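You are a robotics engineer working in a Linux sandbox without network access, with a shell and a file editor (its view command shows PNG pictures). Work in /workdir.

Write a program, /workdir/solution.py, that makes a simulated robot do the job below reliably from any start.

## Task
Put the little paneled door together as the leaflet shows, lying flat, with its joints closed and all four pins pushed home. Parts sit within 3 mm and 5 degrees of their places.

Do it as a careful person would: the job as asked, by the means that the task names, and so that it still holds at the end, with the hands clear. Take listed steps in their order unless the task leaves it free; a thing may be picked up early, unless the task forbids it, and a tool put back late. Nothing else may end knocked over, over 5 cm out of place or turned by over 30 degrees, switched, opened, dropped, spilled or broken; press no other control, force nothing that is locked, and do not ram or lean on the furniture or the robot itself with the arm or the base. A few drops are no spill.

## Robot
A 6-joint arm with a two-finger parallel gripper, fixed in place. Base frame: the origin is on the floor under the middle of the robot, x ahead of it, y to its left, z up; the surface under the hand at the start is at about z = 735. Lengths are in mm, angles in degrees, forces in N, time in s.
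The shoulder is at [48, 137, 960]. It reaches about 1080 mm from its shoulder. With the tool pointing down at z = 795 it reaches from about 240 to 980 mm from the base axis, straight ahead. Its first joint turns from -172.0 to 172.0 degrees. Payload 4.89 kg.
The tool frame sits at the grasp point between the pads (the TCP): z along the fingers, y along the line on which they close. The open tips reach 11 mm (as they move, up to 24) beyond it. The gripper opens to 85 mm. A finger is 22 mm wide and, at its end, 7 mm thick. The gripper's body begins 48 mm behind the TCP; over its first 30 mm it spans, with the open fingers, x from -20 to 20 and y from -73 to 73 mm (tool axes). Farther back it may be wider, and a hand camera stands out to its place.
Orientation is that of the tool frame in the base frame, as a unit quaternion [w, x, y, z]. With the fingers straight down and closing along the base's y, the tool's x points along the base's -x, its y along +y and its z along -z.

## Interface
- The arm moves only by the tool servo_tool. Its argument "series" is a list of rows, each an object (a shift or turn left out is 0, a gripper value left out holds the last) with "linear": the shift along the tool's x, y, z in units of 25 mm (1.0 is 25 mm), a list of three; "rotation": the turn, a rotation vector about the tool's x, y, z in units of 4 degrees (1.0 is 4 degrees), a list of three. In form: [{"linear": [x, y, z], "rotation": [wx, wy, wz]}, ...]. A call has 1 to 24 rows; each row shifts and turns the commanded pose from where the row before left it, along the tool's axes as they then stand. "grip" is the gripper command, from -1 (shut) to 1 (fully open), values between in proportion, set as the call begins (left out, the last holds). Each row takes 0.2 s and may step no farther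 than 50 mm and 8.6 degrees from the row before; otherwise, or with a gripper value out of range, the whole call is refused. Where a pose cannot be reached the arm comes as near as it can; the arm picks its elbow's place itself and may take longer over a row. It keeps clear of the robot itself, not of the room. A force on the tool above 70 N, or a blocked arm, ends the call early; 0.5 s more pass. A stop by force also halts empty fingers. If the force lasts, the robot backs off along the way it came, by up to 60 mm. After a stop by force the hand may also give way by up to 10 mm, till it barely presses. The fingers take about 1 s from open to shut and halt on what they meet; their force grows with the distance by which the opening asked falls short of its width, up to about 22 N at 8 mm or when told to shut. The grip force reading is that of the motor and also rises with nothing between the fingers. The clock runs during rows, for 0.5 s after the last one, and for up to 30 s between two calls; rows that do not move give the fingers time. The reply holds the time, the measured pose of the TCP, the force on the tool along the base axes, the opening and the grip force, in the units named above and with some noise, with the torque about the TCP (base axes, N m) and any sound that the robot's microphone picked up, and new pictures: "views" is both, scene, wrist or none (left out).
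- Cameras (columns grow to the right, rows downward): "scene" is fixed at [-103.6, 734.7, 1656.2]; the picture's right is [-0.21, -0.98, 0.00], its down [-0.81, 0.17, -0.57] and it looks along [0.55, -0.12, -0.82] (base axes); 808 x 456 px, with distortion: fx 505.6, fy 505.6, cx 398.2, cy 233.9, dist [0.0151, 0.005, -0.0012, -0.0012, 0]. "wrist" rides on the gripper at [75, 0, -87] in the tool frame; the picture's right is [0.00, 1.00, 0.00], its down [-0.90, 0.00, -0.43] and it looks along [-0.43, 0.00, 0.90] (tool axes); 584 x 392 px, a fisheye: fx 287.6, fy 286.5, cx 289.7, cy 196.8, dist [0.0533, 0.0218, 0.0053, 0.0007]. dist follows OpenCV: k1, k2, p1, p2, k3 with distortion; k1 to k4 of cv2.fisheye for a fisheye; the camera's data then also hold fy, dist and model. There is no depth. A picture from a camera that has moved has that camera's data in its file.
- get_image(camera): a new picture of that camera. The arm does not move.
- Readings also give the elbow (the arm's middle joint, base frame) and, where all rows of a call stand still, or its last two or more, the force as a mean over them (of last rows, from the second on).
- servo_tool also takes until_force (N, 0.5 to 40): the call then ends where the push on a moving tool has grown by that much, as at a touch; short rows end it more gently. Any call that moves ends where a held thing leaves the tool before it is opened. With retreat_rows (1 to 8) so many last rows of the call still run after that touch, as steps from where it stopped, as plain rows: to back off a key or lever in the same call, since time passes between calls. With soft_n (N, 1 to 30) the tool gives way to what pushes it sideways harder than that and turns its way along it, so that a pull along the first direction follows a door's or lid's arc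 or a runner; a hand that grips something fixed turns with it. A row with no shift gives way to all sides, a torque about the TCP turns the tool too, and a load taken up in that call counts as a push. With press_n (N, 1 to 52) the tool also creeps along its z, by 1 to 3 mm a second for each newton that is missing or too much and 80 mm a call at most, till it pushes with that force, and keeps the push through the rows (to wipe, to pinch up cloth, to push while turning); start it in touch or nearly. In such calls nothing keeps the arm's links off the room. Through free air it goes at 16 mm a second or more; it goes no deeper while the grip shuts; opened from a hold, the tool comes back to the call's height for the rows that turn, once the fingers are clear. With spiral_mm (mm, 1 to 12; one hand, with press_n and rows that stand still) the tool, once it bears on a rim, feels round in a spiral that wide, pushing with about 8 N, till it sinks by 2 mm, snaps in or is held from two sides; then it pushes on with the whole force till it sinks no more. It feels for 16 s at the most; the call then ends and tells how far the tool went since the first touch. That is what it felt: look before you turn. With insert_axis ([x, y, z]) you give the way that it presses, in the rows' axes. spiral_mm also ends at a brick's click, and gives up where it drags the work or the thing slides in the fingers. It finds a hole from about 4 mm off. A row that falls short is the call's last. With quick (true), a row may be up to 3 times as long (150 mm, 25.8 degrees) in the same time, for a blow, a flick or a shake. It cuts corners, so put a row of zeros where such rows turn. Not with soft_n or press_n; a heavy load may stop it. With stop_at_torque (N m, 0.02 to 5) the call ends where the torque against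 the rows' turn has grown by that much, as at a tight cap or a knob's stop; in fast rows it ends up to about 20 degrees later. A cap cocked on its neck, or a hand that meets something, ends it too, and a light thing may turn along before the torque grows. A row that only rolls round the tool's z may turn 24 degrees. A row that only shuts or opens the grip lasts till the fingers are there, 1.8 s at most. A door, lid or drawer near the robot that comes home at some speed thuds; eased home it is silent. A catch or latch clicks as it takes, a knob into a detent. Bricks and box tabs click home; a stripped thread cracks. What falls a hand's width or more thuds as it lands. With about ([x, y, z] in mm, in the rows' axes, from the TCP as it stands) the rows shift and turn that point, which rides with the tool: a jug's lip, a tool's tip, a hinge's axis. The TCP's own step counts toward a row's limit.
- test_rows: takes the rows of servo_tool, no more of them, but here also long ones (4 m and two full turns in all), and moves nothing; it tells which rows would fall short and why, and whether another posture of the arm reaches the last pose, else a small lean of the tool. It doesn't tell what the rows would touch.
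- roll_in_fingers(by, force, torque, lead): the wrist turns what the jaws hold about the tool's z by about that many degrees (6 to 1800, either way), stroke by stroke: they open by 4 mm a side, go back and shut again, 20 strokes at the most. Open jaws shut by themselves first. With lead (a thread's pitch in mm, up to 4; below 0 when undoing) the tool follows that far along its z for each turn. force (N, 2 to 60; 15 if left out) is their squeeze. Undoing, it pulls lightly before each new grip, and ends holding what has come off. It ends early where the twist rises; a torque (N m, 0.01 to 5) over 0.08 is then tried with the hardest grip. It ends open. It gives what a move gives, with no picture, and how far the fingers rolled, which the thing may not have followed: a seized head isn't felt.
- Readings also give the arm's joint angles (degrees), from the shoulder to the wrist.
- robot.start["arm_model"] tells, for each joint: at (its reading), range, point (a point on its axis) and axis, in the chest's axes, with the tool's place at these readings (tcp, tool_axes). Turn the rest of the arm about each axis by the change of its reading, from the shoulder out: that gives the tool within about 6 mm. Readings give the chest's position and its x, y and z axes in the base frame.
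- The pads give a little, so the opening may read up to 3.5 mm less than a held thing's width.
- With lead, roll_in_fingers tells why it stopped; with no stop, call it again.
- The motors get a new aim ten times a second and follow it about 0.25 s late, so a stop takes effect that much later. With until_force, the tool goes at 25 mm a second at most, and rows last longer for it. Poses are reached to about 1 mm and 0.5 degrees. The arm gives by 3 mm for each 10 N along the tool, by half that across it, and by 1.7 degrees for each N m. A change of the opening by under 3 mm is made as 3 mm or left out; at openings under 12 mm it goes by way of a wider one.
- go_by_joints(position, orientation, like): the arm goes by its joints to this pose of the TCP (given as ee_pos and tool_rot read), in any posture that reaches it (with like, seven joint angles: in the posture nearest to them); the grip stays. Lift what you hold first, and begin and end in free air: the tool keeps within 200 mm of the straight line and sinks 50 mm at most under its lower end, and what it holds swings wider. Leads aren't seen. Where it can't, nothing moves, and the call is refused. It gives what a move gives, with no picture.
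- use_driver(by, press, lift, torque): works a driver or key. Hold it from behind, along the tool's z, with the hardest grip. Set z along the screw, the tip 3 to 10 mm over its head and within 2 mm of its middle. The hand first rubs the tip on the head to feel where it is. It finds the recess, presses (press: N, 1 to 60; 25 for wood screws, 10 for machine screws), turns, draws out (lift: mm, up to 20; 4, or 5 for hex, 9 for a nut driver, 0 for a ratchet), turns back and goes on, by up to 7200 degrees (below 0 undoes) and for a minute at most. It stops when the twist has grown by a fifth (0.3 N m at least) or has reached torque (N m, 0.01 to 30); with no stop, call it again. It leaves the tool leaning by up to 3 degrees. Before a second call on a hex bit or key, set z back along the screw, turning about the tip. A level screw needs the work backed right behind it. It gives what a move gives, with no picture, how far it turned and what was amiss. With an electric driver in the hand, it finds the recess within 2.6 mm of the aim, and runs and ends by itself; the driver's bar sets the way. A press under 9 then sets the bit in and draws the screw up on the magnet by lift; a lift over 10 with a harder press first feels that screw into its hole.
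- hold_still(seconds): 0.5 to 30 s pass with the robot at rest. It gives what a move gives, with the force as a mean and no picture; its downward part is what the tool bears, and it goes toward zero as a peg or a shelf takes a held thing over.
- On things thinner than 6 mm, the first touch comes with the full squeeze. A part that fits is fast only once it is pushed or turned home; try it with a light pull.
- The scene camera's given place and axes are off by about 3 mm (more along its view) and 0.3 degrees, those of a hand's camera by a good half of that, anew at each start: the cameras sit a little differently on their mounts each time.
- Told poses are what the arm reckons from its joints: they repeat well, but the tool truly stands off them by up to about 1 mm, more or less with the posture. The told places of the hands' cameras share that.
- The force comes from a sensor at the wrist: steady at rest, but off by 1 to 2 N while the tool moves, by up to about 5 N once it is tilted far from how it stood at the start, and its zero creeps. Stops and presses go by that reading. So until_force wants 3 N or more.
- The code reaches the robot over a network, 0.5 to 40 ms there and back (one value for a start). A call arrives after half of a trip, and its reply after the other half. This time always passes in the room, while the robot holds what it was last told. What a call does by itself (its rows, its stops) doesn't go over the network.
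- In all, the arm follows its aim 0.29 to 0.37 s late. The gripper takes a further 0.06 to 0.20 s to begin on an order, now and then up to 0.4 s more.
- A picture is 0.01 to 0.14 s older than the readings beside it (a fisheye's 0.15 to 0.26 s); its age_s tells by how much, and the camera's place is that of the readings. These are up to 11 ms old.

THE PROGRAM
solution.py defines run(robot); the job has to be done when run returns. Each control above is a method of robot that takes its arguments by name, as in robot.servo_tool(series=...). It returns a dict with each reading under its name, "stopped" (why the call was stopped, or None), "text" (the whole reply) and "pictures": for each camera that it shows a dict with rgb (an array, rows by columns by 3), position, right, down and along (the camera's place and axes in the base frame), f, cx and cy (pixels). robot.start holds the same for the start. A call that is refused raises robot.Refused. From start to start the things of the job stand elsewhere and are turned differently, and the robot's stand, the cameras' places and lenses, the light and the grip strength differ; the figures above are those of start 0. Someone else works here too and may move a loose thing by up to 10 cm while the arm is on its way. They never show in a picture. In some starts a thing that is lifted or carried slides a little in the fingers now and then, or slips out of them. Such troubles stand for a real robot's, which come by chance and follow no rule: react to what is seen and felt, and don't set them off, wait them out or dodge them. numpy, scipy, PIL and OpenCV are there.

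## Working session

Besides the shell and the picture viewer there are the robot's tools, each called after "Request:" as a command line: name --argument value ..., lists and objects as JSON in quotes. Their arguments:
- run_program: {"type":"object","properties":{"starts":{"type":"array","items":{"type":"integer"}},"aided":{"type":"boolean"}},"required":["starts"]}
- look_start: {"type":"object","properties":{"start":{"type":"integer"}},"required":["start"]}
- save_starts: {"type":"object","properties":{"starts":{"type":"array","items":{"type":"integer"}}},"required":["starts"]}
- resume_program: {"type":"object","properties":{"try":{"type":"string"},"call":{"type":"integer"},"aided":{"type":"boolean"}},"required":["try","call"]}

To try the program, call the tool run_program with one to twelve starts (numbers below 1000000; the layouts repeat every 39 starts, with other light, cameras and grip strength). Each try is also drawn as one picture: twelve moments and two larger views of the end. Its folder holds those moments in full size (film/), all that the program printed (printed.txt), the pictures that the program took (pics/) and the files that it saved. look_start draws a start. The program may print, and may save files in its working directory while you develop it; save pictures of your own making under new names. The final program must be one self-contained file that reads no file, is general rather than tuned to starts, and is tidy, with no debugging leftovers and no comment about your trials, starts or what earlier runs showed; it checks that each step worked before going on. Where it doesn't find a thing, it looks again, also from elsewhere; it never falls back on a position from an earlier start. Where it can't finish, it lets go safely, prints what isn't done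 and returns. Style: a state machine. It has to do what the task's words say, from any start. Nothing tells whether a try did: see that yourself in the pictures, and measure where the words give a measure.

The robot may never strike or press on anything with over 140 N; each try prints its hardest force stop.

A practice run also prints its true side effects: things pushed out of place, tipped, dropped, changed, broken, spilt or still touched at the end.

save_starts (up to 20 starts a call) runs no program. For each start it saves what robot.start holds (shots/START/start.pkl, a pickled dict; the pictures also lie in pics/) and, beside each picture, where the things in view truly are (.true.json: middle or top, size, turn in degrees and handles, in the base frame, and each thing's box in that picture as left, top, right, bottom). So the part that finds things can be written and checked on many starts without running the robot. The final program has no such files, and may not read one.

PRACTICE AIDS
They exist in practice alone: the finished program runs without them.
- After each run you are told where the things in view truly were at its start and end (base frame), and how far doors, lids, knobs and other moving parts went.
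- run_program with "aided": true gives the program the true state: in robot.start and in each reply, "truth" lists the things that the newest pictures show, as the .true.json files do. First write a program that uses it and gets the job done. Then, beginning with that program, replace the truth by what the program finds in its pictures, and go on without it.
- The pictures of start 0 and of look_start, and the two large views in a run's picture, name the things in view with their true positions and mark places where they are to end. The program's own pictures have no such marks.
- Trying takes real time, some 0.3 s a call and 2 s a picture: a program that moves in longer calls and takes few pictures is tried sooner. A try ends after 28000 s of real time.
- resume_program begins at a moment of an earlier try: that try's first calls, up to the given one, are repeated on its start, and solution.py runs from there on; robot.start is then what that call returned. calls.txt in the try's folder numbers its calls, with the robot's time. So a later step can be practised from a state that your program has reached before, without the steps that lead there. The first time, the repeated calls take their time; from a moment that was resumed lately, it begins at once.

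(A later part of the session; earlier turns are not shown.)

Request:
run_program --starts '[59,61,62,63,64,65,66,67,68,71,72,73]'

```text
start 59: the program ran to its end; ended at 586 s after 294 calls; force stops 0; side effects: none; picture: runs/039_start59/film.png
truly, at the start (base frame, mm): knob stile middle [528.0, 502.0, 756.0], turned -44.0 degrees; drilled end rail middle [438.0, 704.0, 746.0], turned -121.0 degrees; drilled end rail middle [780.0, 281.0, 746.0], turned 2.0 degrees; double-grooved rail middle [676.0, 362.0, 746.0], turned -32.0 degrees; raised panel middle [218.0, 641.0, 746.0], turned 129.0 degrees; raised panel middle [587.0, 227.0, 746.0], turned 7.0 degrees; walnut pin middle [447.0, 820.0, 751.0], turned -13.0 degrees; walnut pin middle [422.0, 391.0, 751.0], turned -47.0 degrees; walnut pin middle [422.0, 454.0, 751.0], turned -88.0 degrees; walnut pin middle [378.0, 342.0, 751.0], turned 66.0 degrees; pin holder middle [303.0, 568.0, 750.0], turned -51.0 degrees
truly, at the end (base frame, mm): knob stile middle [512.0, 460.0, 756.0], turned 129.0 degrees; drilled end rail middle [507.0, 571.0, 746.0], turned -52.0 degrees; drilled end rail middle [619.0, 430.0, 746.0], turned 128.0 degrees; double-grooved rail middle [563.0, 501.0, 746.0], turned -51.0 degrees; raised panel middle [536.0, 536.0, 746.0], turned 128.0 degrees; raised panel middle [592.0, 465.0, 746.0], turned -52.0 degrees; walnut pin middle [554.0, 608.0, 753.0], turned -34.0 degrees; walnut pin middle [459.0, 534.0, 753.0], turned -30.0 degrees; walnut pin middle [666.0, 467.0, 753.0], turned -94.0 degrees; walnut pin middle [571.0, 393.0, 753.0], turned 74.0 degrees; hinge stile middle [614.0, 541.0, 746.0], turned -51.0 degrees; pin holder middle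 [303.0, 568.0, 750.0], turned -52.0 degrees; leaflet middle [780.0, 624.0, 868.0], turned -47.0 degrees
truly, parts that move: brown mailer right inner wall turns from 90 (shut) to 0 (open) degrees: -0 at the start, -0 to -0 on the way, -0 at the end; brown mailer right wall top turns from 90 (shut) to 0 (open) degrees: -0 at the start, -0 to -0 on the way, -0 at the end; brown mailer right lid wing turns from 90 (shut) to 0 (open) degrees: 0 at the start, 0 to 0 on the way, 0 at the end; brown mailer right front ear turns from 90 (shut) to 0 (open) degrees: -0 at the start, -0 to -0 on the way, -0 at the end; brown mailer right outer wall turns from 90 (shut) to 0 (open) degrees: -0 at the start, -0 to -0 on the way, -0 at the end
The door is put together.

start 61: the program ran to its end; ended at 634 s after 290 calls; force stops 0; side effects: none; picture: runs/039_start61/film.png
truly, at the start (base frame, mm): knob stile middle [348.0, 554.0, 756.0], turned -18.0 degrees; drilled end rail middle [234.0, 752.0, 746.0], turned -179.0 degrees; drilled end rail middle [603.0, 446.0, 746.0], turned -96.0 degrees; double-grooved rail middle [391.0, 349.0, 746.0], turned 155.0 degrees; raised panel middle [238.0, 468.0, 746.0], turned 38.0 degrees; raised panel middle [478.0, 251.0, 746.0], turned 91.0 degrees; walnut pin middle [344.0, 697.0, 751.0], turned 31.0 degrees; walnut pin middle [291.0, 392.0, 751.0], turned 156.0 degrees; walnut pin middle [456.0, 712.0, 749.0], turned 138.0 degrees; walnut pin middle [414.0, 757.0, 751.0], turned 12.0 degrees; turned spacer middle [615.0, 86.0, 755.0], turned -51.0 degrees; turned spacer middle [582.0, 152.0, 755.0], turned -51.0 degrees; large drill bushing middle [666.0, 195.0, 757.0], turned -51.0 degrees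; small drill bushing middle [693.0, 162.0, 757.0], turned -51.0 degrees; bushing holder middle [697.0, 192.0, 748.0], turned -51.0 degrees; small drill bushing middle [714.0, 206.0, 757.0], turned -51.0 degrees
truly, at the end (base frame, mm): knob stile middle [562.0, 361.0, 756.0], turned 8.0 degrees; drilled end rail middle [366.0, 640.0, 746.0], turned -51.0 degrees; drilled end rail middle [478.0, 500.0, 746.0], turned 128.0 degrees; double-grooved rail middle [422.0, 570.0, 746.0], turned 128.0 degrees; raised panel middle [238.0, 468.0, 746.0], turned 38.0 degrees; raised panel middle [478.0, 251.0, 746.0], turned 91.0 degrees; walnut pin middle [158.0, 607.0, 761.0], turned 38.0 degrees; walnut pin middle [291.0, 392.0, 751.0], turned 156.0 degrees; walnut pin middle [456.0, 712.0, 749.0], turned 138.0 degrees; walnut pin middle [414.0, 757.0, 751.0], turned 12.0 degrees; leaflet middle [598.0, 763.0, 868.0], turned -49.0 degrees; hinge stile middle [473.0, 611.0, 746.0], turned -51.0 degrees; pin holder middle [162.0, 638.0, 750.0], turned -52.0 degrees
truly, parts that move: brown mailer right inner wall turns from 90 (shut) to 0 (open) degrees: -0 at the start, -0 to -0 on the way, -0 at the end; brown mailer right outer wall turns from 90 (shut) to 0 (open) degrees: -0 at the start, -0 to -0 on the way, -0 at the end; brown mailer right back ear turns from 90 (shut) to 0 (open) degrees: 0 at the start, 0 to 0 on the way, 0 at the end; brown mailer right wall top turns from 90 (shut) to 0 (open) degrees: -0 at the start, -0 to -0 on the way, -0 at the end
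While fitting the three rails: the end rail is not where it was.
While pinning the hinge side: the hinge stile is not where it was.
While pinning the hinge side: the hinge stile is not where it was.
While pinning the hinge side: the hinge stile is not where it was.
While pinning the hinge side: the hinge stile is not where it was.
While pinning the hinge side: the hinge stile is not where it was.
While pinning the hinge side: the hinge stile is not where it was.
While pinning the hinge side: the hinge stile is not where it was.
While pinning the hinge side: the hinge stile is not where it was.
While pinning the hinge side: the hinge stile is not where it was.
While pinning the hinge side: the hinge stile is not where it was.
Not done: hinge stile, middle rail, end rail, end rail, panel, panel, knob stile, pin, pin, pin, pin

start 62: the program ran to its end; ended at 532 s after 279 calls; force stops 0; side effects: none; picture: runs/039_start62/film.png
truly, at the start (base frame, mm): knob stile middle [416.0, 552.0, 756.0], turned -47.0 degrees; drilled end rail middle [582.0, 662.0, 746.0], turned 38.0 degrees; drilled end rail middle [803.0, 409.0, 746.0], turned 167.0 degrees; double-grooved rail middle [633.0, 472.0, 746.0], turned -43.0 degrees; raised panel middle [433.0, 840.0, 746.0], turned -144.0 degrees; raised panel middle [690.0, 265.0, 746.0], turned -169.0 degrees; walnut pin middle [549.0, 621.0, 751.0], turned 145.0 degrees; walnut pin middle [302.0, 809.0, 751.0], turned 102.0 degrees; walnut pin middle [471.0, 750.0, 751.0], turned -119.0 degrees; walnut pin middle [567.0, 801.0, 751.0], turned 42.0 degrees
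truly, at the end (base frame, mm): knob stile middle [584.0, 600.0, 756.0], turned 129.0 degrees; drilled end rail middle [578.0, 711.0, 746.0], turned -51.0 degrees; drilled end rail middle [690.0, 571.0, 746.0], turned 129.0 degrees; double-grooved rail middle [634.0, 641.0, 746.0], turned -51.0 degrees; raised panel middle [607.0, 677.0, 746.0], turned 129.0 degrees; raised panel middle [663.0, 607.0, 746.0], turned 129.0 degrees; walnut pin middle [531.0, 673.0, 753.0], turned 146.0 degrees; walnut pin middle [643.0, 532.0, 753.0], turned 81.0 degrees; walnut pin middle [625.0, 749.0, 753.0], turned -126.0 degrees; walnut pin middle [737.0, 608.0, 753.0], turned 35.0 degrees; hinge stile middle [685.0, 682.0, 746.0], turned -51.0 degrees; pin holder middle [374.0, 710.0, 750.0], turned -51.0 degrees; leaflet middle [794.0, 816.0, 868.0], turned -49.0 degrees
truly, parts that move: brown mailer right inner wall turns from 90 (shut) to 0 (open) degrees: -0 at the start, -0 to -0 on the way, -0 at the end; brown mailer right wall top turns from 90 (shut) to 0 (open) degrees: -0 at the start, -0 to -0 on the way, -0 at the end; brown mailer right outer wall turns from 90 (shut) to 0 (open) degrees: -0 at the start, -0 to -0 on the way, -0 at the end
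The door is put together.

start 63: the program ran to its end; ended at 765 s after 370 calls; force stops 0; side effects: none; picture: runs/039_start63/film.png
truly, at the start (base frame, mm): knob stile middle [468.0, 471.0, 756.0], turned -31.0 degrees; drilled end rail middle [338.0, 617.0, 746.0], turned -44.0 degrees; drilled end rail middle [536.0, 205.0, 746.0], turned 139.0 degrees; double-grooved rail middle [682.0, 368.0, 746.0], turned 54.0 degrees; raised panel middle [260.0, 754.0, 746.0], turned 167.0 degrees; raised panel middle [381.0, 324.0, 746.0], turned -148.0 degrees; walnut pin middle [299.0, 503.0, 751.0], turned -91.0 degrees; walnut pin middle [393.0, 435.0, 751.0], turned -169.0 degrees; walnut pin middle [339.0, 435.0, 751.0], turned -34.0 degrees; walnut pin middle [267.0, 419.0, 751.0], turned -156.0 degrees; pin holder middle [197.0, 604.0, 750.0], turned -51.0 degrees; hinge stile middle [507.0, 576.0, 746.0], turned -51.0 degrees
truly, at the end (base frame, mm): knob stile middle [406.0, 494.0, 756.0], turned 128.0 degrees; drilled end rail middle [401.0, 606.0, 746.0], turned -51.0 degrees; drilled end rail middle [513.0, 465.0, 746.0], turned 129.0 degrees; double-grooved rail middle [457.0, 535.0, 746.0], turned 129.0 degrees; raised panel middle [430.0, 571.0, 746.0], turned 128.0 degrees; raised panel middle [486.0, 500.0, 746.0], turned -51.0 degrees; walnut pin middle [448.0, 643.0, 753.0], turned -98.0 degrees; walnut pin middle [466.0, 427.0, 753.0], turned 180.0 degrees; walnut pin middle [560.0, 502.0, 753.0], turned -40.0 degrees; walnut pin middle [354.0, 568.0, 753.0], turned -162.0 degrees; hinge stile middle [508.0, 576.0, 746.0], turned -52.0 degrees; pin holder middle [197.0, 604.0, 750.0], turned -51.0 degrees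; leaflet middle [683.0, 672.0, 868.0], turned -50.0 degrees
truly, parts that move: brown mailer right inner wall turns from 90 (shut) to 0 (open) degrees: -0 at the start, -0 to -0 on the way, -0 at the end; brown mailer right wall top turns from 90 (shut) to 0 (open) degrees: -0 at the start, -0 to -0 on the way, -0 at the end
While fitting the three rails: the fingers do not get hold of the knob stile.
While fitting the three rails: a move ended early (stopped in row 4: the held thing left the tool; the commanded pose is now the measured one).
While pinning the hinge side: the hinge stile is not where it was.
While sliding in the two panels: a move ended early (stopped in row 4: the held thing left the tool; the commanded pose is now the measured one).
The door is put together.

start 64: the program ran to its end; ended at 615 s after 299 calls; force stops 0; side effects: none; picture: runs/039_start64/film.png
truly, at the start (base frame, mm): knob stile middle [567.0, 404.0, 756.0], turned -136.0 degrees; drilled end rail middle [478.0, 556.0, 746.0], turned -51.0 degrees; drilled end rail middle [818.0, 274.0, 746.0], turned 126.0 degrees; double-grooved rail middle [762.0, 370.0, 746.0], turned -22.0 degrees; raised panel middle [446.0, 804.0, 746.0], turned -61.0 degrees; raised panel middle [588.0, 267.0, 746.0], turned 3.0 degrees; walnut pin middle [463.0, 716.0, 751.0], turned -107.0 degrees; walnut pin middle [344.0, 726.0, 751.0], turned -78.0 degrees; walnut pin middle [237.0, 623.0, 751.0], turned -108.0 degrees; walnut pin middle [351.0, 475.0, 751.0], turned 66.0 degrees; pin holder middle [339.0, 604.0, 750.0], turned -51.0 degrees
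truly, at the end (base frame, mm): knob stile middle [549.0, 493.0, 756.0], turned 129.0 degrees; drilled end rail middle [544.0, 604.0, 746.0], turned -51.0 degrees; drilled end rail middle [656.0, 463.0, 746.0], turned 129.0 degrees; double-grooved rail middle [600.0, 534.0, 746.0], turned -51.0 degrees; raised panel middle [572.0, 568.0, 746.0], turned -51.0 degrees; raised panel middle [627.0, 498.0, 746.0], turned -51.0 degrees; walnut pin middle [703.0, 501.0, 753.0], turned -112.0 degrees; walnut pin middle [591.0, 642.0, 753.0], turned -99.0 degrees; walnut pin middle [609.0, 425.0, 753.0], turned -130.0 degrees; walnut pin middle [497.0, 566.0, 753.0], turned 59.0 degrees; hinge stile middle [651.0, 575.0, 746.0], turned -51.0 degrees; pin holder middle [339.0, 604.0, 750.0], turned -51.0 degrees; leaflet middle [785.0, 705.0, 868.0], turned -51.0 degrees
truly, parts that move: brown mailer right inner wall turns from 90 (shut) to 0 (open) degrees: -0 at the start, -0 to -0 on the way, -0 at the end; brown mailer right outer wall turns from 90 (shut) to 0 (open) degrees: -0 at the start, -0 to -0 on the way, -0 at the end; brown mailer right lid wing turns from 90 (shut) to 0 (open) degrees: 0 at the start, 0 to 0 on the way, 0 at the end; brown mailer right wall top turns from 90 (shut) to 0 (open) degrees: -0 at the start, -0 to -0 on the way, -0 at the end; brown mailer right back ear turns from 90 (shut) to 0 (open) degrees: 0 at the start, 0 to 0 on the way, 0 at the end; brown mailer right front ear turns from 90 (shut) to 0 (open) degrees: -0 at the start, -0 to -0 on the way, -0 at the end
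The door is put together.

start 65: the program ran to its end; ended at 797 s after 395 calls; force stops 0; side effects: none; picture: runs/039_start65/film.png
truly, at the start (base frame, mm): knob stile middle [351.0, 483.0, 756.0], turned -66.0 degrees; drilled end rail middle [373.0, 762.0, 746.0], turned -55.0 degrees; drilled end rail middle [502.0, 318.0, 746.0], turned 28.0 degrees; double-grooved rail middle [551.0, 518.0, 746.0], turned 47.0 degrees; raised panel middle [224.0, 875.0, 746.0], turned -62.0 degrees; raised panel middle [720.0, 428.0, 746.0], turned -53.0 degrees; walnut pin middle [480.0, 661.0, 751.0], turned 103.0 degrees; walnut pin middle [143.0, 789.0, 751.0], turned 102.0 degrees; walnut pin middle [437.0, 583.0, 751.0], turned -32.0 degrees; walnut pin middle [412.0, 678.0, 751.0], turned -44.0 degrees; turned spacer middle [653.0, 222.0, 755.0], turned -51.0 degrees; turned spacer middle [686.0, 157.0, 755.0], turned -51.0 degrees; large drill bushing middle [737.0, 265.0, 757.0], turned -51.0 degrees; small drill bushing middle [763.0, 232.0, 757.0], turned -51.0 degrees; medium drill bushing middle [758.0, 309.0, 757.0], turned -51.0 degrees; bushing holder middle [767.0, 263.0, 748.0], turned -51.0 degrees
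truly, at the end (base frame, mm): knob stile middle [442.0, 599.0, 756.0], turned 129.0 degrees; drilled end rail middle [437.0, 711.0, 746.0], turned -51.0 degrees; drilled end rail middle [549.0, 570.0, 746.0], turned 129.0 degrees; double-grooved rail middle [493.0, 641.0, 746.0], turned 129.0 degrees; raised panel middle [465.0, 675.0, 746.0], turned -52.0 degrees; raised panel middle [521.0, 606.0, 746.0], turned -51.0 degrees; walnut pin middle [484.0, 748.0, 753.0], turned 105.0 degrees; walnut pin middle [503.0, 532.0, 753.0], turned 66.0 degrees; walnut pin middle [596.0, 608.0, 753.0], turned -38.0 degrees; walnut pin middle [390.0, 673.0, 753.0], turned -72.0 degrees; hinge stile middle [544.0, 681.0, 746.0], turned -51.0 degrees; pin holder middle [233.0, 710.0, 750.0], turned -51.0 degrees; leaflet middle [672.0, 843.0, 868.0], turned -51.0 degrees
truly, parts that move: brown mailer right inner wall turns from 90 (shut) to 0 (open) degrees: -0 at the start, -0 to -0 on the way, -0 at the end; brown mailer right wall top turns from 90 (shut) to 0 (open) degrees: -0 at the start, -0 to -0 on the way, -0 at the end; brown mailer right outer wall turns from 90 (shut) to 0 (open) degrees: -0 at the start, -0 to -0 on the way, -0 at the end; brown mailer right front ear turns from 90 (shut) to 0 (open) degrees: -0 at the start, -0 to -0 on the way, -0 at the end
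While fitting the three rails: the fingers meet something on their way down.
While fitting the three rails: a move ended early (stopped in row 4: the held thing left the tool; the commanded pose is now the measured one).
While sliding in the two panels: a move ended early (stopped in row 4: the held thing left the tool; the commanded pose is now the measured one).
The door is put together.

start 66: the program ran to its end; ended at 652 s after 327 calls; force stops 0; side effects: none; picture: runs/039_start66/film.png
truly, at the start (base frame, mm): knob stile middle [512.0, 530.0, 756.0], turned 57.0 degrees; drilled end rail middle [438.0, 723.0, 746.0], turned 68.0 degrees; drilled end rail middle [768.0, 460.0, 746.0], turned -50.0 degrees; double-grooved rail middle [686.0, 495.0, 746.0], turned 141.0 degrees; raised panel middle [300.0, 928.0, 746.0], turned 117.0 degrees; raised panel middle [564.0, 390.0, 746.0], turned -160.0 degrees; walnut pin middle [547.0, 661.0, 751.0], turned -91.0 degrees; walnut pin middle [249.0, 865.0, 751.0], turned -75.0 degrees; walnut pin middle [198.0, 815.0, 751.0], turned 2.0 degrees; walnut pin middle [452.0, 581.0, 751.0], turned -131.0 degrees; pin holder middle [268.0, 745.0, 750.0], turned -51.0 degrees
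truly, at the end (base frame, mm): knob stile middle [477.0, 635.0, 756.0], turned 129.0 degrees; drilled end rail middle [473.0, 746.0, 746.0], turned -51.0 degrees; drilled end rail middle [585.0, 605.0, 746.0], turned 128.0 degrees; double-grooved rail middle [529.0, 676.0, 746.0], turned 128.0 degrees; raised panel middle [502.0, 711.0, 746.0], turned 129.0 degrees; raised panel middle [558.0, 641.0, 746.0], turned 129.0 degrees; walnut pin middle [425.0, 709.0, 753.0], turned -89.0 degrees; walnut pin middle [520.0, 784.0, 753.0], turned -110.0 degrees; walnut pin middle [537.0, 568.0, 753.0], turned -35.0 degrees; walnut pin middle [631.0, 643.0, 753.0], turned -128.0 degrees; hinge stile middle [579.0, 716.0, 746.0], turned -51.0 degrees; pin holder middle [268.0, 745.0, 750.0], turned -52.0 degrees; leaflet middle [724.0, 863.0, 868.0], turned -51.0 degrees
truly, parts that move: brown mailer right inner wall turns from 90 (shut) to 0 (open) degrees: -0 at the start, -0 to -0 on the way, -0 at the end; brown mailer right wall top turns from 90 (shut) to 0 (open) degrees: -0 at the start, -0 to -0 on the way, -0 at the end; brown mailer right outer wall turns from 90 (shut) to 0 (open) degrees: -0 at the start, -0 to -0 on the way, -0 at the end; brown mailer right back ear turns from 90 (shut) to 0 (open) degrees: 0 at the start, 0 to 0 on the way, 0 at the end
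While fitting the three rails: the fingers do not get hold of the end rail.
The door is put together.

start 67: the program ran to its end; ended at 592 s after 296 calls; force stops 0; side effects: none; picture: runs/039_start67/film.png
truly, at the start (base frame, mm): knob stile middle [333.0, 544.0, 756.0], turned 103.0 degrees; drilled end rail middle [371.0, 763.0, 746.0], turned 136.0 degrees; drilled end rail middle [635.0, 393.0, 746.0], turned 106.0 degrees; double-grooved rail middle [550.0, 452.0, 746.0], turned -42.0 degrees; raised panel middle [330.0, 921.0, 746.0], turned -133.0 degrees; raised panel middle [414.0, 379.0, 746.0], turned -31.0 degrees; walnut pin middle [536.0, 518.0, 751.0], turned 130.0 degrees; walnut pin middle [128.0, 736.0, 751.0], turned 94.0 degrees; walnut pin middle [150.0, 619.0, 751.0], turned -154.0 degrees; walnut pin middle [257.0, 897.0, 751.0], turned 151.0 degrees; turned spacer middle [617.0, 187.0, 755.0], turned -51.0 degrees; hinge stile middle [507.0, 646.0, 746.0], turned -51.0 degrees
truly, at the end (base frame, mm): knob stile middle [407.0, 565.0, 756.0], turned 129.0 degrees; drilled end rail middle [401.0, 676.0, 746.0], turned -51.0 degrees; drilled end rail middle [513.0, 535.0, 746.0], turned 129.0 degrees; double-grooved rail middle [458.0, 606.0, 746.0], turned -51.0 degrees; raised panel middle [430.0, 642.0, 746.0], turned 129.0 degrees; raised panel middle [486.0, 571.0, 746.0], turned -51.0 degrees; walnut pin middle [560.0, 573.0, 753.0], turned 147.0 degrees; walnut pin middle [467.0, 497.0, 753.0], turned 57.0 degrees; walnut pin middle [354.0, 638.0, 753.0], turned 170.0 degrees; walnut pin middle [448.0, 713.0, 753.0], turned 114.0 degrees; hinge stile middle [508.0, 646.0, 746.0], turned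 -51.0 degrees; pin holder middle [198.0, 674.0, 750.0], turned -52.0 degrees; leaflet middle [626.0, 809.0, 868.0], turned -51.0 degrees
truly, parts that move: brown mailer right inner wall turns from 90 (shut) to 0 (open) degrees: -0 at the start, -0 to -0 on the way, -0 at the end; brown mailer right wall top turns from 90 (shut) to 0 (open) degrees: -0 at the start, -0 to -0 on the way, -0 at the end; brown mailer right back ear turns from 90 (shut) to 0 (open) degrees: 0 at the start, 0 to 0 on the way, 0 at the end; brown mailer right lid wing turns from 90 (shut) to 0 (open) degrees: 0 at the start, 0 to 0 on the way, 0 at the end; brown mailer right outer wall turns from 90 (shut) to 0 (open) degrees: -0 at the start, -0 to -0 on the way, -0 at the end
The door is put together.

start 68: the program ran to its end; ended at 769 s after 370 calls; force stops 0; side effects: none; picture: runs/039_start68/film.png
truly, at the start (base frame, mm): knob stile middle [545.0, 232.0, 756.0], turned -43.0 degrees; drilled end rail middle [227.0, 704.0, 746.0], turned 135.0 degrees; drilled end rail middle [430.0, 452.0, 746.0], turned -99.0 degrees; double-grooved rail middle [666.0, 434.0, 746.0], turned -48.0 degrees; raised panel middle [395.0, 826.0, 746.0], turned 115.0 degrees; raised panel middle [699.0, 313.0, 746.0], turned 155.0 degrees; walnut pin middle [256.0, 512.0, 751.0], turned -129.0 degrees; walnut pin middle [344.0, 662.0, 751.0], turned 152.0 degrees; walnut pin middle [441.0, 561.0, 751.0], turned 70.0 degrees; walnut pin middle [463.0, 600.0, 751.0], turned -95.0 degrees; turned spacer middle [688.0, 116.0, 755.0], turned -51.0 degrees; turned spacer middle [721.0, 51.0, 755.0], turned -51.0 degrees; large drill bushing middle [772.0, 159.0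, 757.0], turned -51.0 degrees; medium drill bushing middle [794.0, 203.0, 757.0], turned -51.0 degrees; small drill bushing middle [799.0, 126.0, 757.0], turned -51.0 degrees; bushing holder middle [803.0, 157.0, 748.0], turned -51.0 degrees
truly, at the end (base frame, mm): knob stile middle [477.0, 494.0, 756.0], turned 128.0 degrees; drilled end rail middle [472.0, 606.0, 746.0], turned -51.0 degrees; drilled end rail middle [584.0, 464.0, 746.0], turned 129.0 degrees; double-grooved rail middle [528.0, 535.0, 746.0], turned -51.0 degrees; raised panel middle [501.0, 570.0, 746.0], turned 129.0 degrees; raised panel middle [557.0, 500.0, 746.0], turned 129.0 degrees; walnut pin middle [425.0, 568.0, 753.0], turned -151.0 degrees; walnut pin middle [632.0, 502.0, 753.0], turned 162.0 degrees; walnut pin middle [537.0, 427.0, 753.0], turned 72.0 degrees; walnut pin middle [520.0, 643.0, 753.0], turned 71.0 degrees; hinge stile middle [579.0, 575.0, 746.0], turned -51.0 degrees; pin holder middle [268.0, 604.0, 750.0], turned -51.0 degrees; leaflet middle [754.0, 677.0, 868.0], turned -49.0 degrees
truly, parts that move: brown mailer right inner wall turns from 90 (shut) to 0 (open) degrees: -0 at the start, -0 to -0 on the way, -0 at the end; brown mailer right wall top turns from 90 (shut) to 0 (open) degrees: -0 at the start, -0 to -0 on the way, -0 at the end; brown mailer right back ear turns from 90 (shut) to 0 (open) degrees: 0 at the start, 0 to 0 on the way, 0 at the end; brown mailer right outer wall turns from 90 (shut) to 0 (open) degrees: -0 at the start, -0 to -0 on the way, -0 at the end; brown mailer right front ear turns from 90 (shut) to 0 (open) degrees: -0 at the start, -0 to -0 on the way, -0 at the end; brown mailer right lid wing turns from 90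 (shut) to 0 (open) degrees: 0 at the start, 0 to 0 on the way, 0 at the end
While fitting the three rails: a move ended early (stopped in row 15: the held thing left the tool; the commanded pose is now the measured one).
While pinning the hinge side: a move ended early (stopped in row 24: the held thing left the tool; the commanded pose is now the measured one).
While sliding in the two panels: a move ended early (stopped in row 4: the held thing left the tool; the commanded pose is now the measured one).
The door is put together.

start 71: the program ran to its end; ended at 631 s after 314 calls; force stops 0; side effects: none; picture: runs/039_start71/film.png
truly, at the start (base frame, mm): knob stile middle [557.0, 405.0, 756.0], turned -54.0 degrees; drilled end rail middle [516.0, 703.0, 746.0], turned -51.0 degrees; drilled end rail middle [765.0, 273.0, 746.0], turned -25.0 degrees; double-grooved rail middle [812.0, 467.0, 746.0], turned 154.0 degrees; raised panel middle [437.0, 766.0, 746.0], turned -126.0 degrees; raised panel middle [625.0, 510.0, 746.0], turned -144.0 degrees; walnut pin middle [606.0, 767.0, 751.0], turned -159.0 degrees; walnut pin middle [468.0, 396.0, 751.0], turned -78.0 degrees; walnut pin middle [563.0, 638.0, 751.0], turned 74.0 degrees; walnut pin middle [530.0, 589.0, 751.0], turned 59.0 degrees
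truly, at the end (base frame, mm): knob stile middle [583.0, 531.0, 756.0], turned 129.0 degrees; drilled end rail middle [578.0, 642.0, 746.0], turned -52.0 degrees; drilled end rail middle [690.0, 501.0, 746.0], turned 129.0 degrees; double-grooved rail middle [634.0, 571.0, 746.0], turned 129.0 degrees; raised panel middle [606.0, 607.0, 746.0], turned 128.0 degrees; raised panel middle [662.0, 537.0, 746.0], turned -52.0 degrees; walnut pin middle [737.0, 538.0, 753.0], turned -165.0 degrees; walnut pin middle [643.0, 463.0, 753.0], turned -69.0 degrees; walnut pin middle [624.0, 679.0, 753.0], turned 61.0 degrees; walnut pin middle [530.0, 604.0, 753.0], turned 61.0 degrees; hinge stile middle [684.0, 612.0, 746.0], turned -51.0 degrees; pin holder middle [374.0, 639.0, 750.0], turned -52.0 degrees; leaflet middle [761.0, 825.0, 868.0], turned -52.0 degrees
truly, parts that move: brown mailer right inner wall turns from 90 (shut) to 0 (open) degrees: -0 at the start, -0 to -0 on the way, -0 at the end; brown mailer right wall top turns from 90 (shut) to 0 (open) degrees: -0 at the start, -0 to -0 on the way, -0 at the end
The door is put together.

start 72: the program ran to its end; ended at 761 s after 359 calls; force stops 0; side effects: none; picture: runs/039_start72/film.png
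truly, at the start (base frame, mm): knob stile middle [374.0, 449.0, 756.0], turned 7.0 degrees; drilled end rail middle [344.0, 687.0, 746.0], turned -53.0 degrees; drilled end rail middle [475.0, 273.0, 746.0], turned 162.0 degrees; double-grooved rail middle [666.0, 369.0, 746.0], turned -155.0 degrees; raised panel middle [332.0, 864.0, 746.0], turned -109.0 degrees; raised panel middle [609.0, 231.0, 746.0], turned -7.0 degrees; walnut pin middle [184.0, 711.0, 751.0], turned 174.0 degrees; walnut pin middle [142.0, 655.0, 751.0], turned -164.0 degrees; walnut pin middle [237.0, 710.0, 751.0], turned 51.0 degrees; walnut pin middle [285.0, 585.0, 751.0], turned 149.0 degrees; pin holder middle [197.0, 604.0, 750.0], turned -51.0 degrees; hinge stile middle [507.0, 576.0, 746.0], turned -51.0 degrees
truly, at the end (base frame, mm): knob stile middle [406.0, 496.0, 756.0], turned 129.0 degrees; drilled end rail middle [401.0, 606.0, 746.0], turned -52.0 degrees; drilled end rail middle [513.0, 465.0, 746.0], turned 129.0 degrees; double-grooved rail middle [457.0, 536.0, 746.0], turned -51.0 degrees; raised panel middle [429.0, 571.0, 746.0], turned -52.0 degrees; raised panel middle [485.0, 500.0, 746.0], turned -52.0 degrees; walnut pin middle [354.0, 569.0, 753.0], turned 138.0 degrees; walnut pin middle [466.0, 429.0, 753.0], turned -123.0 degrees; walnut pin middle [448.0, 644.0, 753.0], turned 30.0 degrees; walnut pin middle [560.0, 502.0, 753.0], turned -70.0 degrees; hinge stile middle [508.0, 576.0, 746.0], turned -51.0 degrees; pin holder middle [197.0, 604.0, 750.0], turned -51.0 degrees; leaflet middle [648.0, 707.0, 868.0], turned -47.0 degrees
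truly, parts that move: brown mailer right inner wall turns from 90 (shut) to 0 (open) degrees: -0 at the start, -0 to -0 on the way, -0 at the end; brown mailer right wall top turns from 90 (shut) to 0 (open) degrees: -0 at the start, -0 to -0 on the way, -0 at the end; brown mailer right lid wing turns from 90 (shut) to 0 (open) degrees: 0 at the start, 0 to 0 on the way, 0 at the end; brown mailer right outer wall turns from 90 (shut) to 0 (open) degrees: -0 at the start, -0 to -0 on the way, -0 at the end; brown mailer right back ear turns from 90 (shut) to 0 (open) degrees: 0 at the start, 0 to 0 on the way, 0 at the end
While fitting the three rails: a move ended early (stopped in row 6: the held thing left the tool; the commanded pose is now the measured one).
While sliding in the two panels: a move ended early (stopped in row 12: the held thing left the tool; the commanded pose is now the measured one).
While pinning the knob side: a move ended early (stopped in row 5: the held thing left the tool; the commanded pose is now the measured one).
The door is put together.

start 73: the program ran to its end; ended at 632 s after 329 calls; force stops 0; side effects: none; picture: runs/039_start73/film.png
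truly, at the start (base frame, mm): knob stile middle [461.0, 333.0, 756.0], turned -141.0 degrees; drilled end rail middle [345.0, 653.0, 746.0], turned -30.0 degrees; drilled end rail middle [605.0, 164.0, 746.0], turned -40.0 degrees; double-grooved rail middle [663.0, 353.0, 746.0], turned -66.0 degrees; raised panel middle [404.0, 541.0, 746.0], turned 68.0 degrees; raised panel middle [501.0, 253.0, 746.0], turned -49.0 degrees; walnut pin middle [519.0, 814.0, 751.0], turned -128.0 degrees; walnut pin middle [225.0, 685.0, 751.0], turned -117.0 degrees; walnut pin middle [425.0, 434.0, 751.0], turned -60.0 degrees; walnut pin middle [171.0, 682.0, 751.0], turned 61.0 degrees; pin holder middle [233.0, 568.0, 750.0], turned -51.0 degrees; hinge stile middle [543.0, 540.0, 746.0], turned -51.0 degrees; cherry sample middle [147.0, 820.0, 743.0], turned -55.0 degrees
truly, at the end (base frame, mm): knob stile middle [442.0, 459.0, 756.0], turned 128.0 degrees; drilled end rail middle [437.0, 570.0, 746.0], turned -51.0 degrees; drilled end rail middle [549.0, 429.0, 746.0], turned 129.0 degrees; double-grooved rail middle [493.0, 500.0, 746.0], turned -51.0 degrees; raised panel middle [465.0, 534.0, 746.0], turned 129.0 degrees; raised panel middle [520.0, 463.0, 746.0], turned -52.0 degrees; walnut pin middle [595.0, 467.0, 753.0], turned -95.0 degrees; walnut pin middle [484.0, 608.0, 753.0], turned -138.0 degrees; walnut pin middle [390.0, 532.0, 753.0], turned -43.0 degrees; walnut pin middle [501.0, 392.0, 753.0], turned 25.0 degrees; hinge stile middle [543.0, 541.0, 746.0], turned -51.0 degrees; pin holder middle [233.0, 568.0, 750.0], turned -52.0 degrees; leaflet middle [703.0, 640.0, 868.0], turned -53.0 degrees
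truly, parts that move: brown mailer right inner wall turns from 90 (shut) to 0 (open) degrees: -0 at the start, -0 to -0 on the way, -0 at the end; brown mailer right wall top turns from 90 (shut) to 0 (open) degrees: -0 at the start, -0 to -0 on the way, -0 at the end; brown mailer right lid wing turns from 90 (shut) to 0 (open) degrees: 0 at the start, 0 to 0 on the way, 0 at the end; brown mailer right back ear turns from 90 (shut) to 0 (open) degrees: 0 at the start, 0 to 0 on the way, 0 at the end; brown mailer right outer wall turns from 90 (shut) to 0 (open) degrees: -0 at the start, -0 to -0 on the way, -0 at the end; brown mailer right front ear turns from 90 (shut) to 0 (open) degrees: -0 at the start, -0 to -0 on the way, -0 at the end
While pinning the hinge side: the pin is not where it was.
The door is put together.
```

View /workdir/runs/039_start61/film.png

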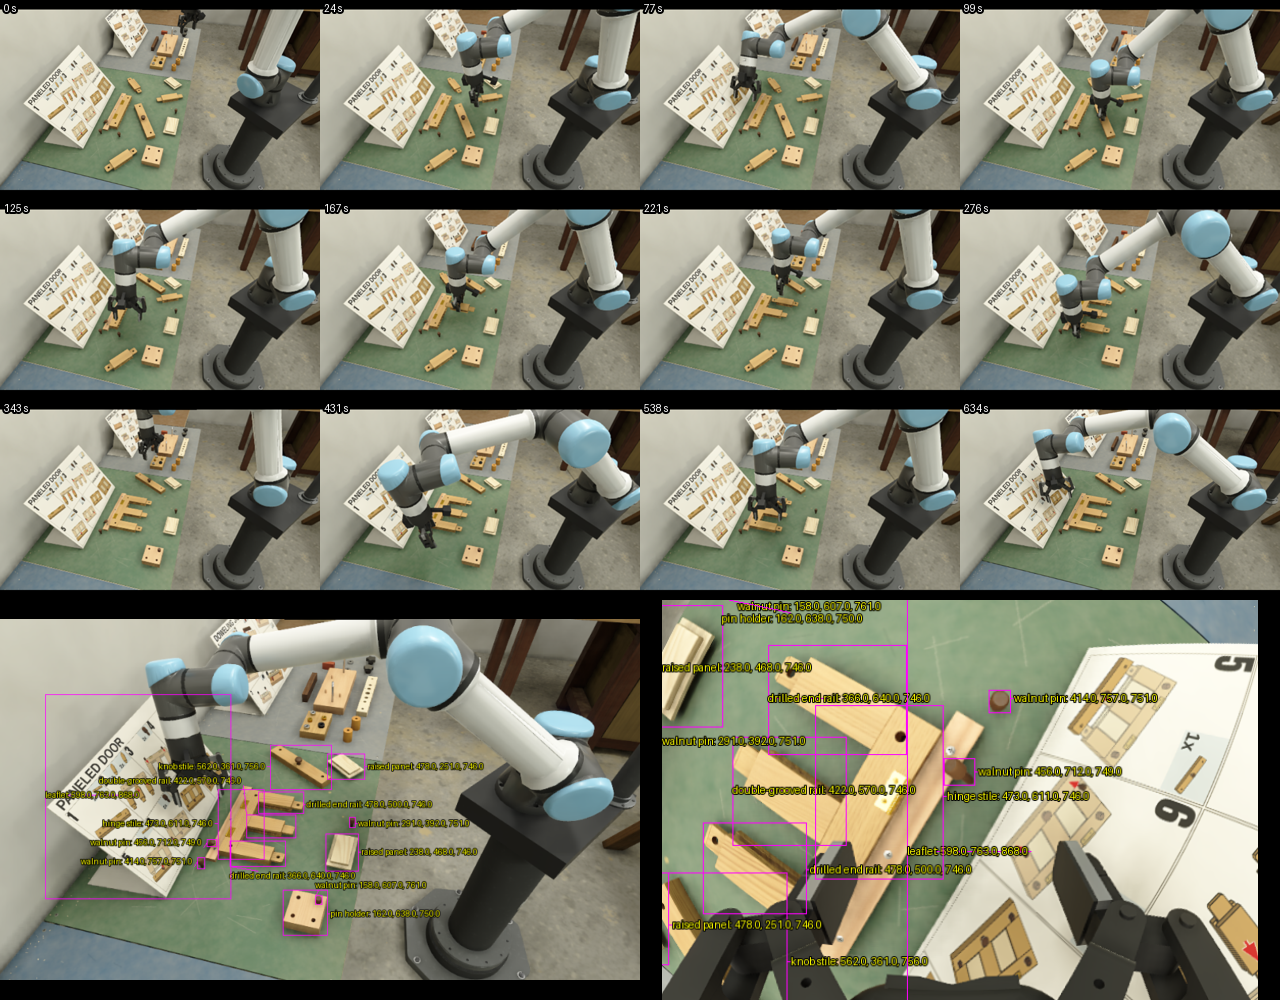

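```bash
cd /workdir; ls runs/039_start61; ls runs/039_start61/pics | tr '\n' ' ' | sed 's/_wrist//g; s/[0-9]*.json//g; s/.png//g'
```

```text
calls.txt
film
film.png
pics
printed.txt
solution.py
000_scene 000_scene  000 001_scene 001_scene  003  006  008  011  013  016  018  021  024  026  031  034  037  039  053  055  058  060  063  065  068  070  073  075  077  089  092  102  105  117  120  130  132  144  146  153  162  164  174  176  178  180  183  185  187  189  192  194  196  198  201  203  205  207  209  212  214  216  218  220  222  225  227  229  231  233  236  238  240  242  244  247  249  251  253  255  257  259  262  264  266  268  270  272  275  277  279  281  283  285  288  290  292  294  296  298  300  303  305  307  309  311  313  315  318  320  322  324  326  328  330  333 
```

```bash
cd /workdir; ls; wc -l src/*; cat runs/039_start61/printed.txt | head -60; tail -50 runs/039_start61/calls.txt
```

```text
__pycache__
a1.py
a2.py
a3.py
a4.py
a5.py
a6.py
a7.py
a8.py
a9.py
b1.py
b2.py
b3.py
b4.py
build.sh
cam.py
d1.py
d2.py
dcase.py
dev.py
dev_survey.py
devtail.py
droptail.py
e1.py
e2.py
e3.py
e4.py
ed.py
f1.py
f2.py
f3.py
f4.py
f5.py
f6.py
f7.py
f8.py
f9.py
g1.py
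g2.py
g3.pkl
g3.py
g4.py
g5.py
g6.py
g6a.txt
g6b.txt
g7.py
g8.py
h1.py
h2.py
h3.py
h4.py
h5.py
h6.py
hinge.json
lay.py
lib.py
mkdrop.sh
mont.py
old_survey_solution.py
pics
plugs.pkl
replay.py
runs
shots
sim.py
simpin.py
smoke.py
solution.py
src
src_bak_016
src_bak_018
src_bak_020
src_bak_027
src_bak_035
src_bak_039
start0
t1.py
t10.py
t11.py
t12.py
t13.py
t14.py
t15.py
t16.py
t17.py
t2.py
t3.py
t4.py
t5.py
t6.py
t7.py
t8.py
t9.py
tr.sh
v
   175 src/10_geometry.py
   184 src/20_arm.py
   168 src/30_camera.py
   309 src/40_things.py
    55 src/45_door.py
   443 src/50_bench.py
   369 src/60_planner.py
   282 src/70_hands.py
   282 src/80_job.py
  2267 total
While fitting the three rails: the end rail is not where it was.
While pinning the hinge side: the hinge stile is not where it was.
While pinning the hinge side: the hinge stile is not where it was.
While pinning the hinge side: the hinge stile is not where it was.
While pinning the hinge side: the hinge stile is not where it was.
While pinning the hinge side: the hinge stile is not where it was.
While pinning the hinge side: the hinge stile is not where it was.
While pinning the hinge side: the hinge stile is not where it was.
While pinning the hinge side: the hinge stile is not where it was.
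While pinning the hinge side: the hinge stile is not where it was.
While pinning the hinge side: the hinge stile is not where it was.
Not done: hinge stile, middle rail, end rail, end rail, panel, panel, knob stile, pin, pin, pin, pin
241 526.7 s servo_tool
242 527.5 s servo_tool
243 530.3 s servo_tool
244 531.1 s servo_tool
245 533.4 s servo_tool
246 534.2 s servo_tool
247 538.1 s servo_tool
248 538.9 s servo_tool
249 542.0 s servo_tool
250 542.8 s servo_tool
251 544.6 s servo_tool
252 545.5 s servo_tool
253 548.5 s servo_tool
254 549.4 s servo_tool
255 553.2 s servo_tool
256 554.1 s servo_tool
257 561.0 s servo_tool
258 561.8 s servo_tool
259 564.7 s servo_tool
260 565.5 s servo_tool
261 568.7 s servo_tool
262 570.4 s servo_tool
263 574.3 s servo_tool
264 575.1 s servo_tool
265 578.2 s servo_tool
266 579.0 s servo_tool
267 580.9 s servo_tool
268 581.7 s servo_tool
269 584.7 s servo_tool
270 585.6 s servo_tool
271 589.4 s servo_tool
272 590.3 s servo_tool
273 597.2 s servo_tool
274 598.1 s servo_tool
275 600.7 s servo_tool
276 601.6 s servo_tool
277 604.7 s servo_tool
278 606.4 s servo_tool
279 610.3 s servo_tool
280 611.1 s servo_tool
281 614.3 s servo_tool
282 615.1 s servo_tool
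283 617.0 s servo_tool
284 617.8 s servo_tool
285 620.9 s servo_tool
286 621.7 s servo_tool
287 625.6 s servo_tool
288 626.4 s servo_tool
289 633.3 s servo_tool
290 634.2 s servo_tool
```

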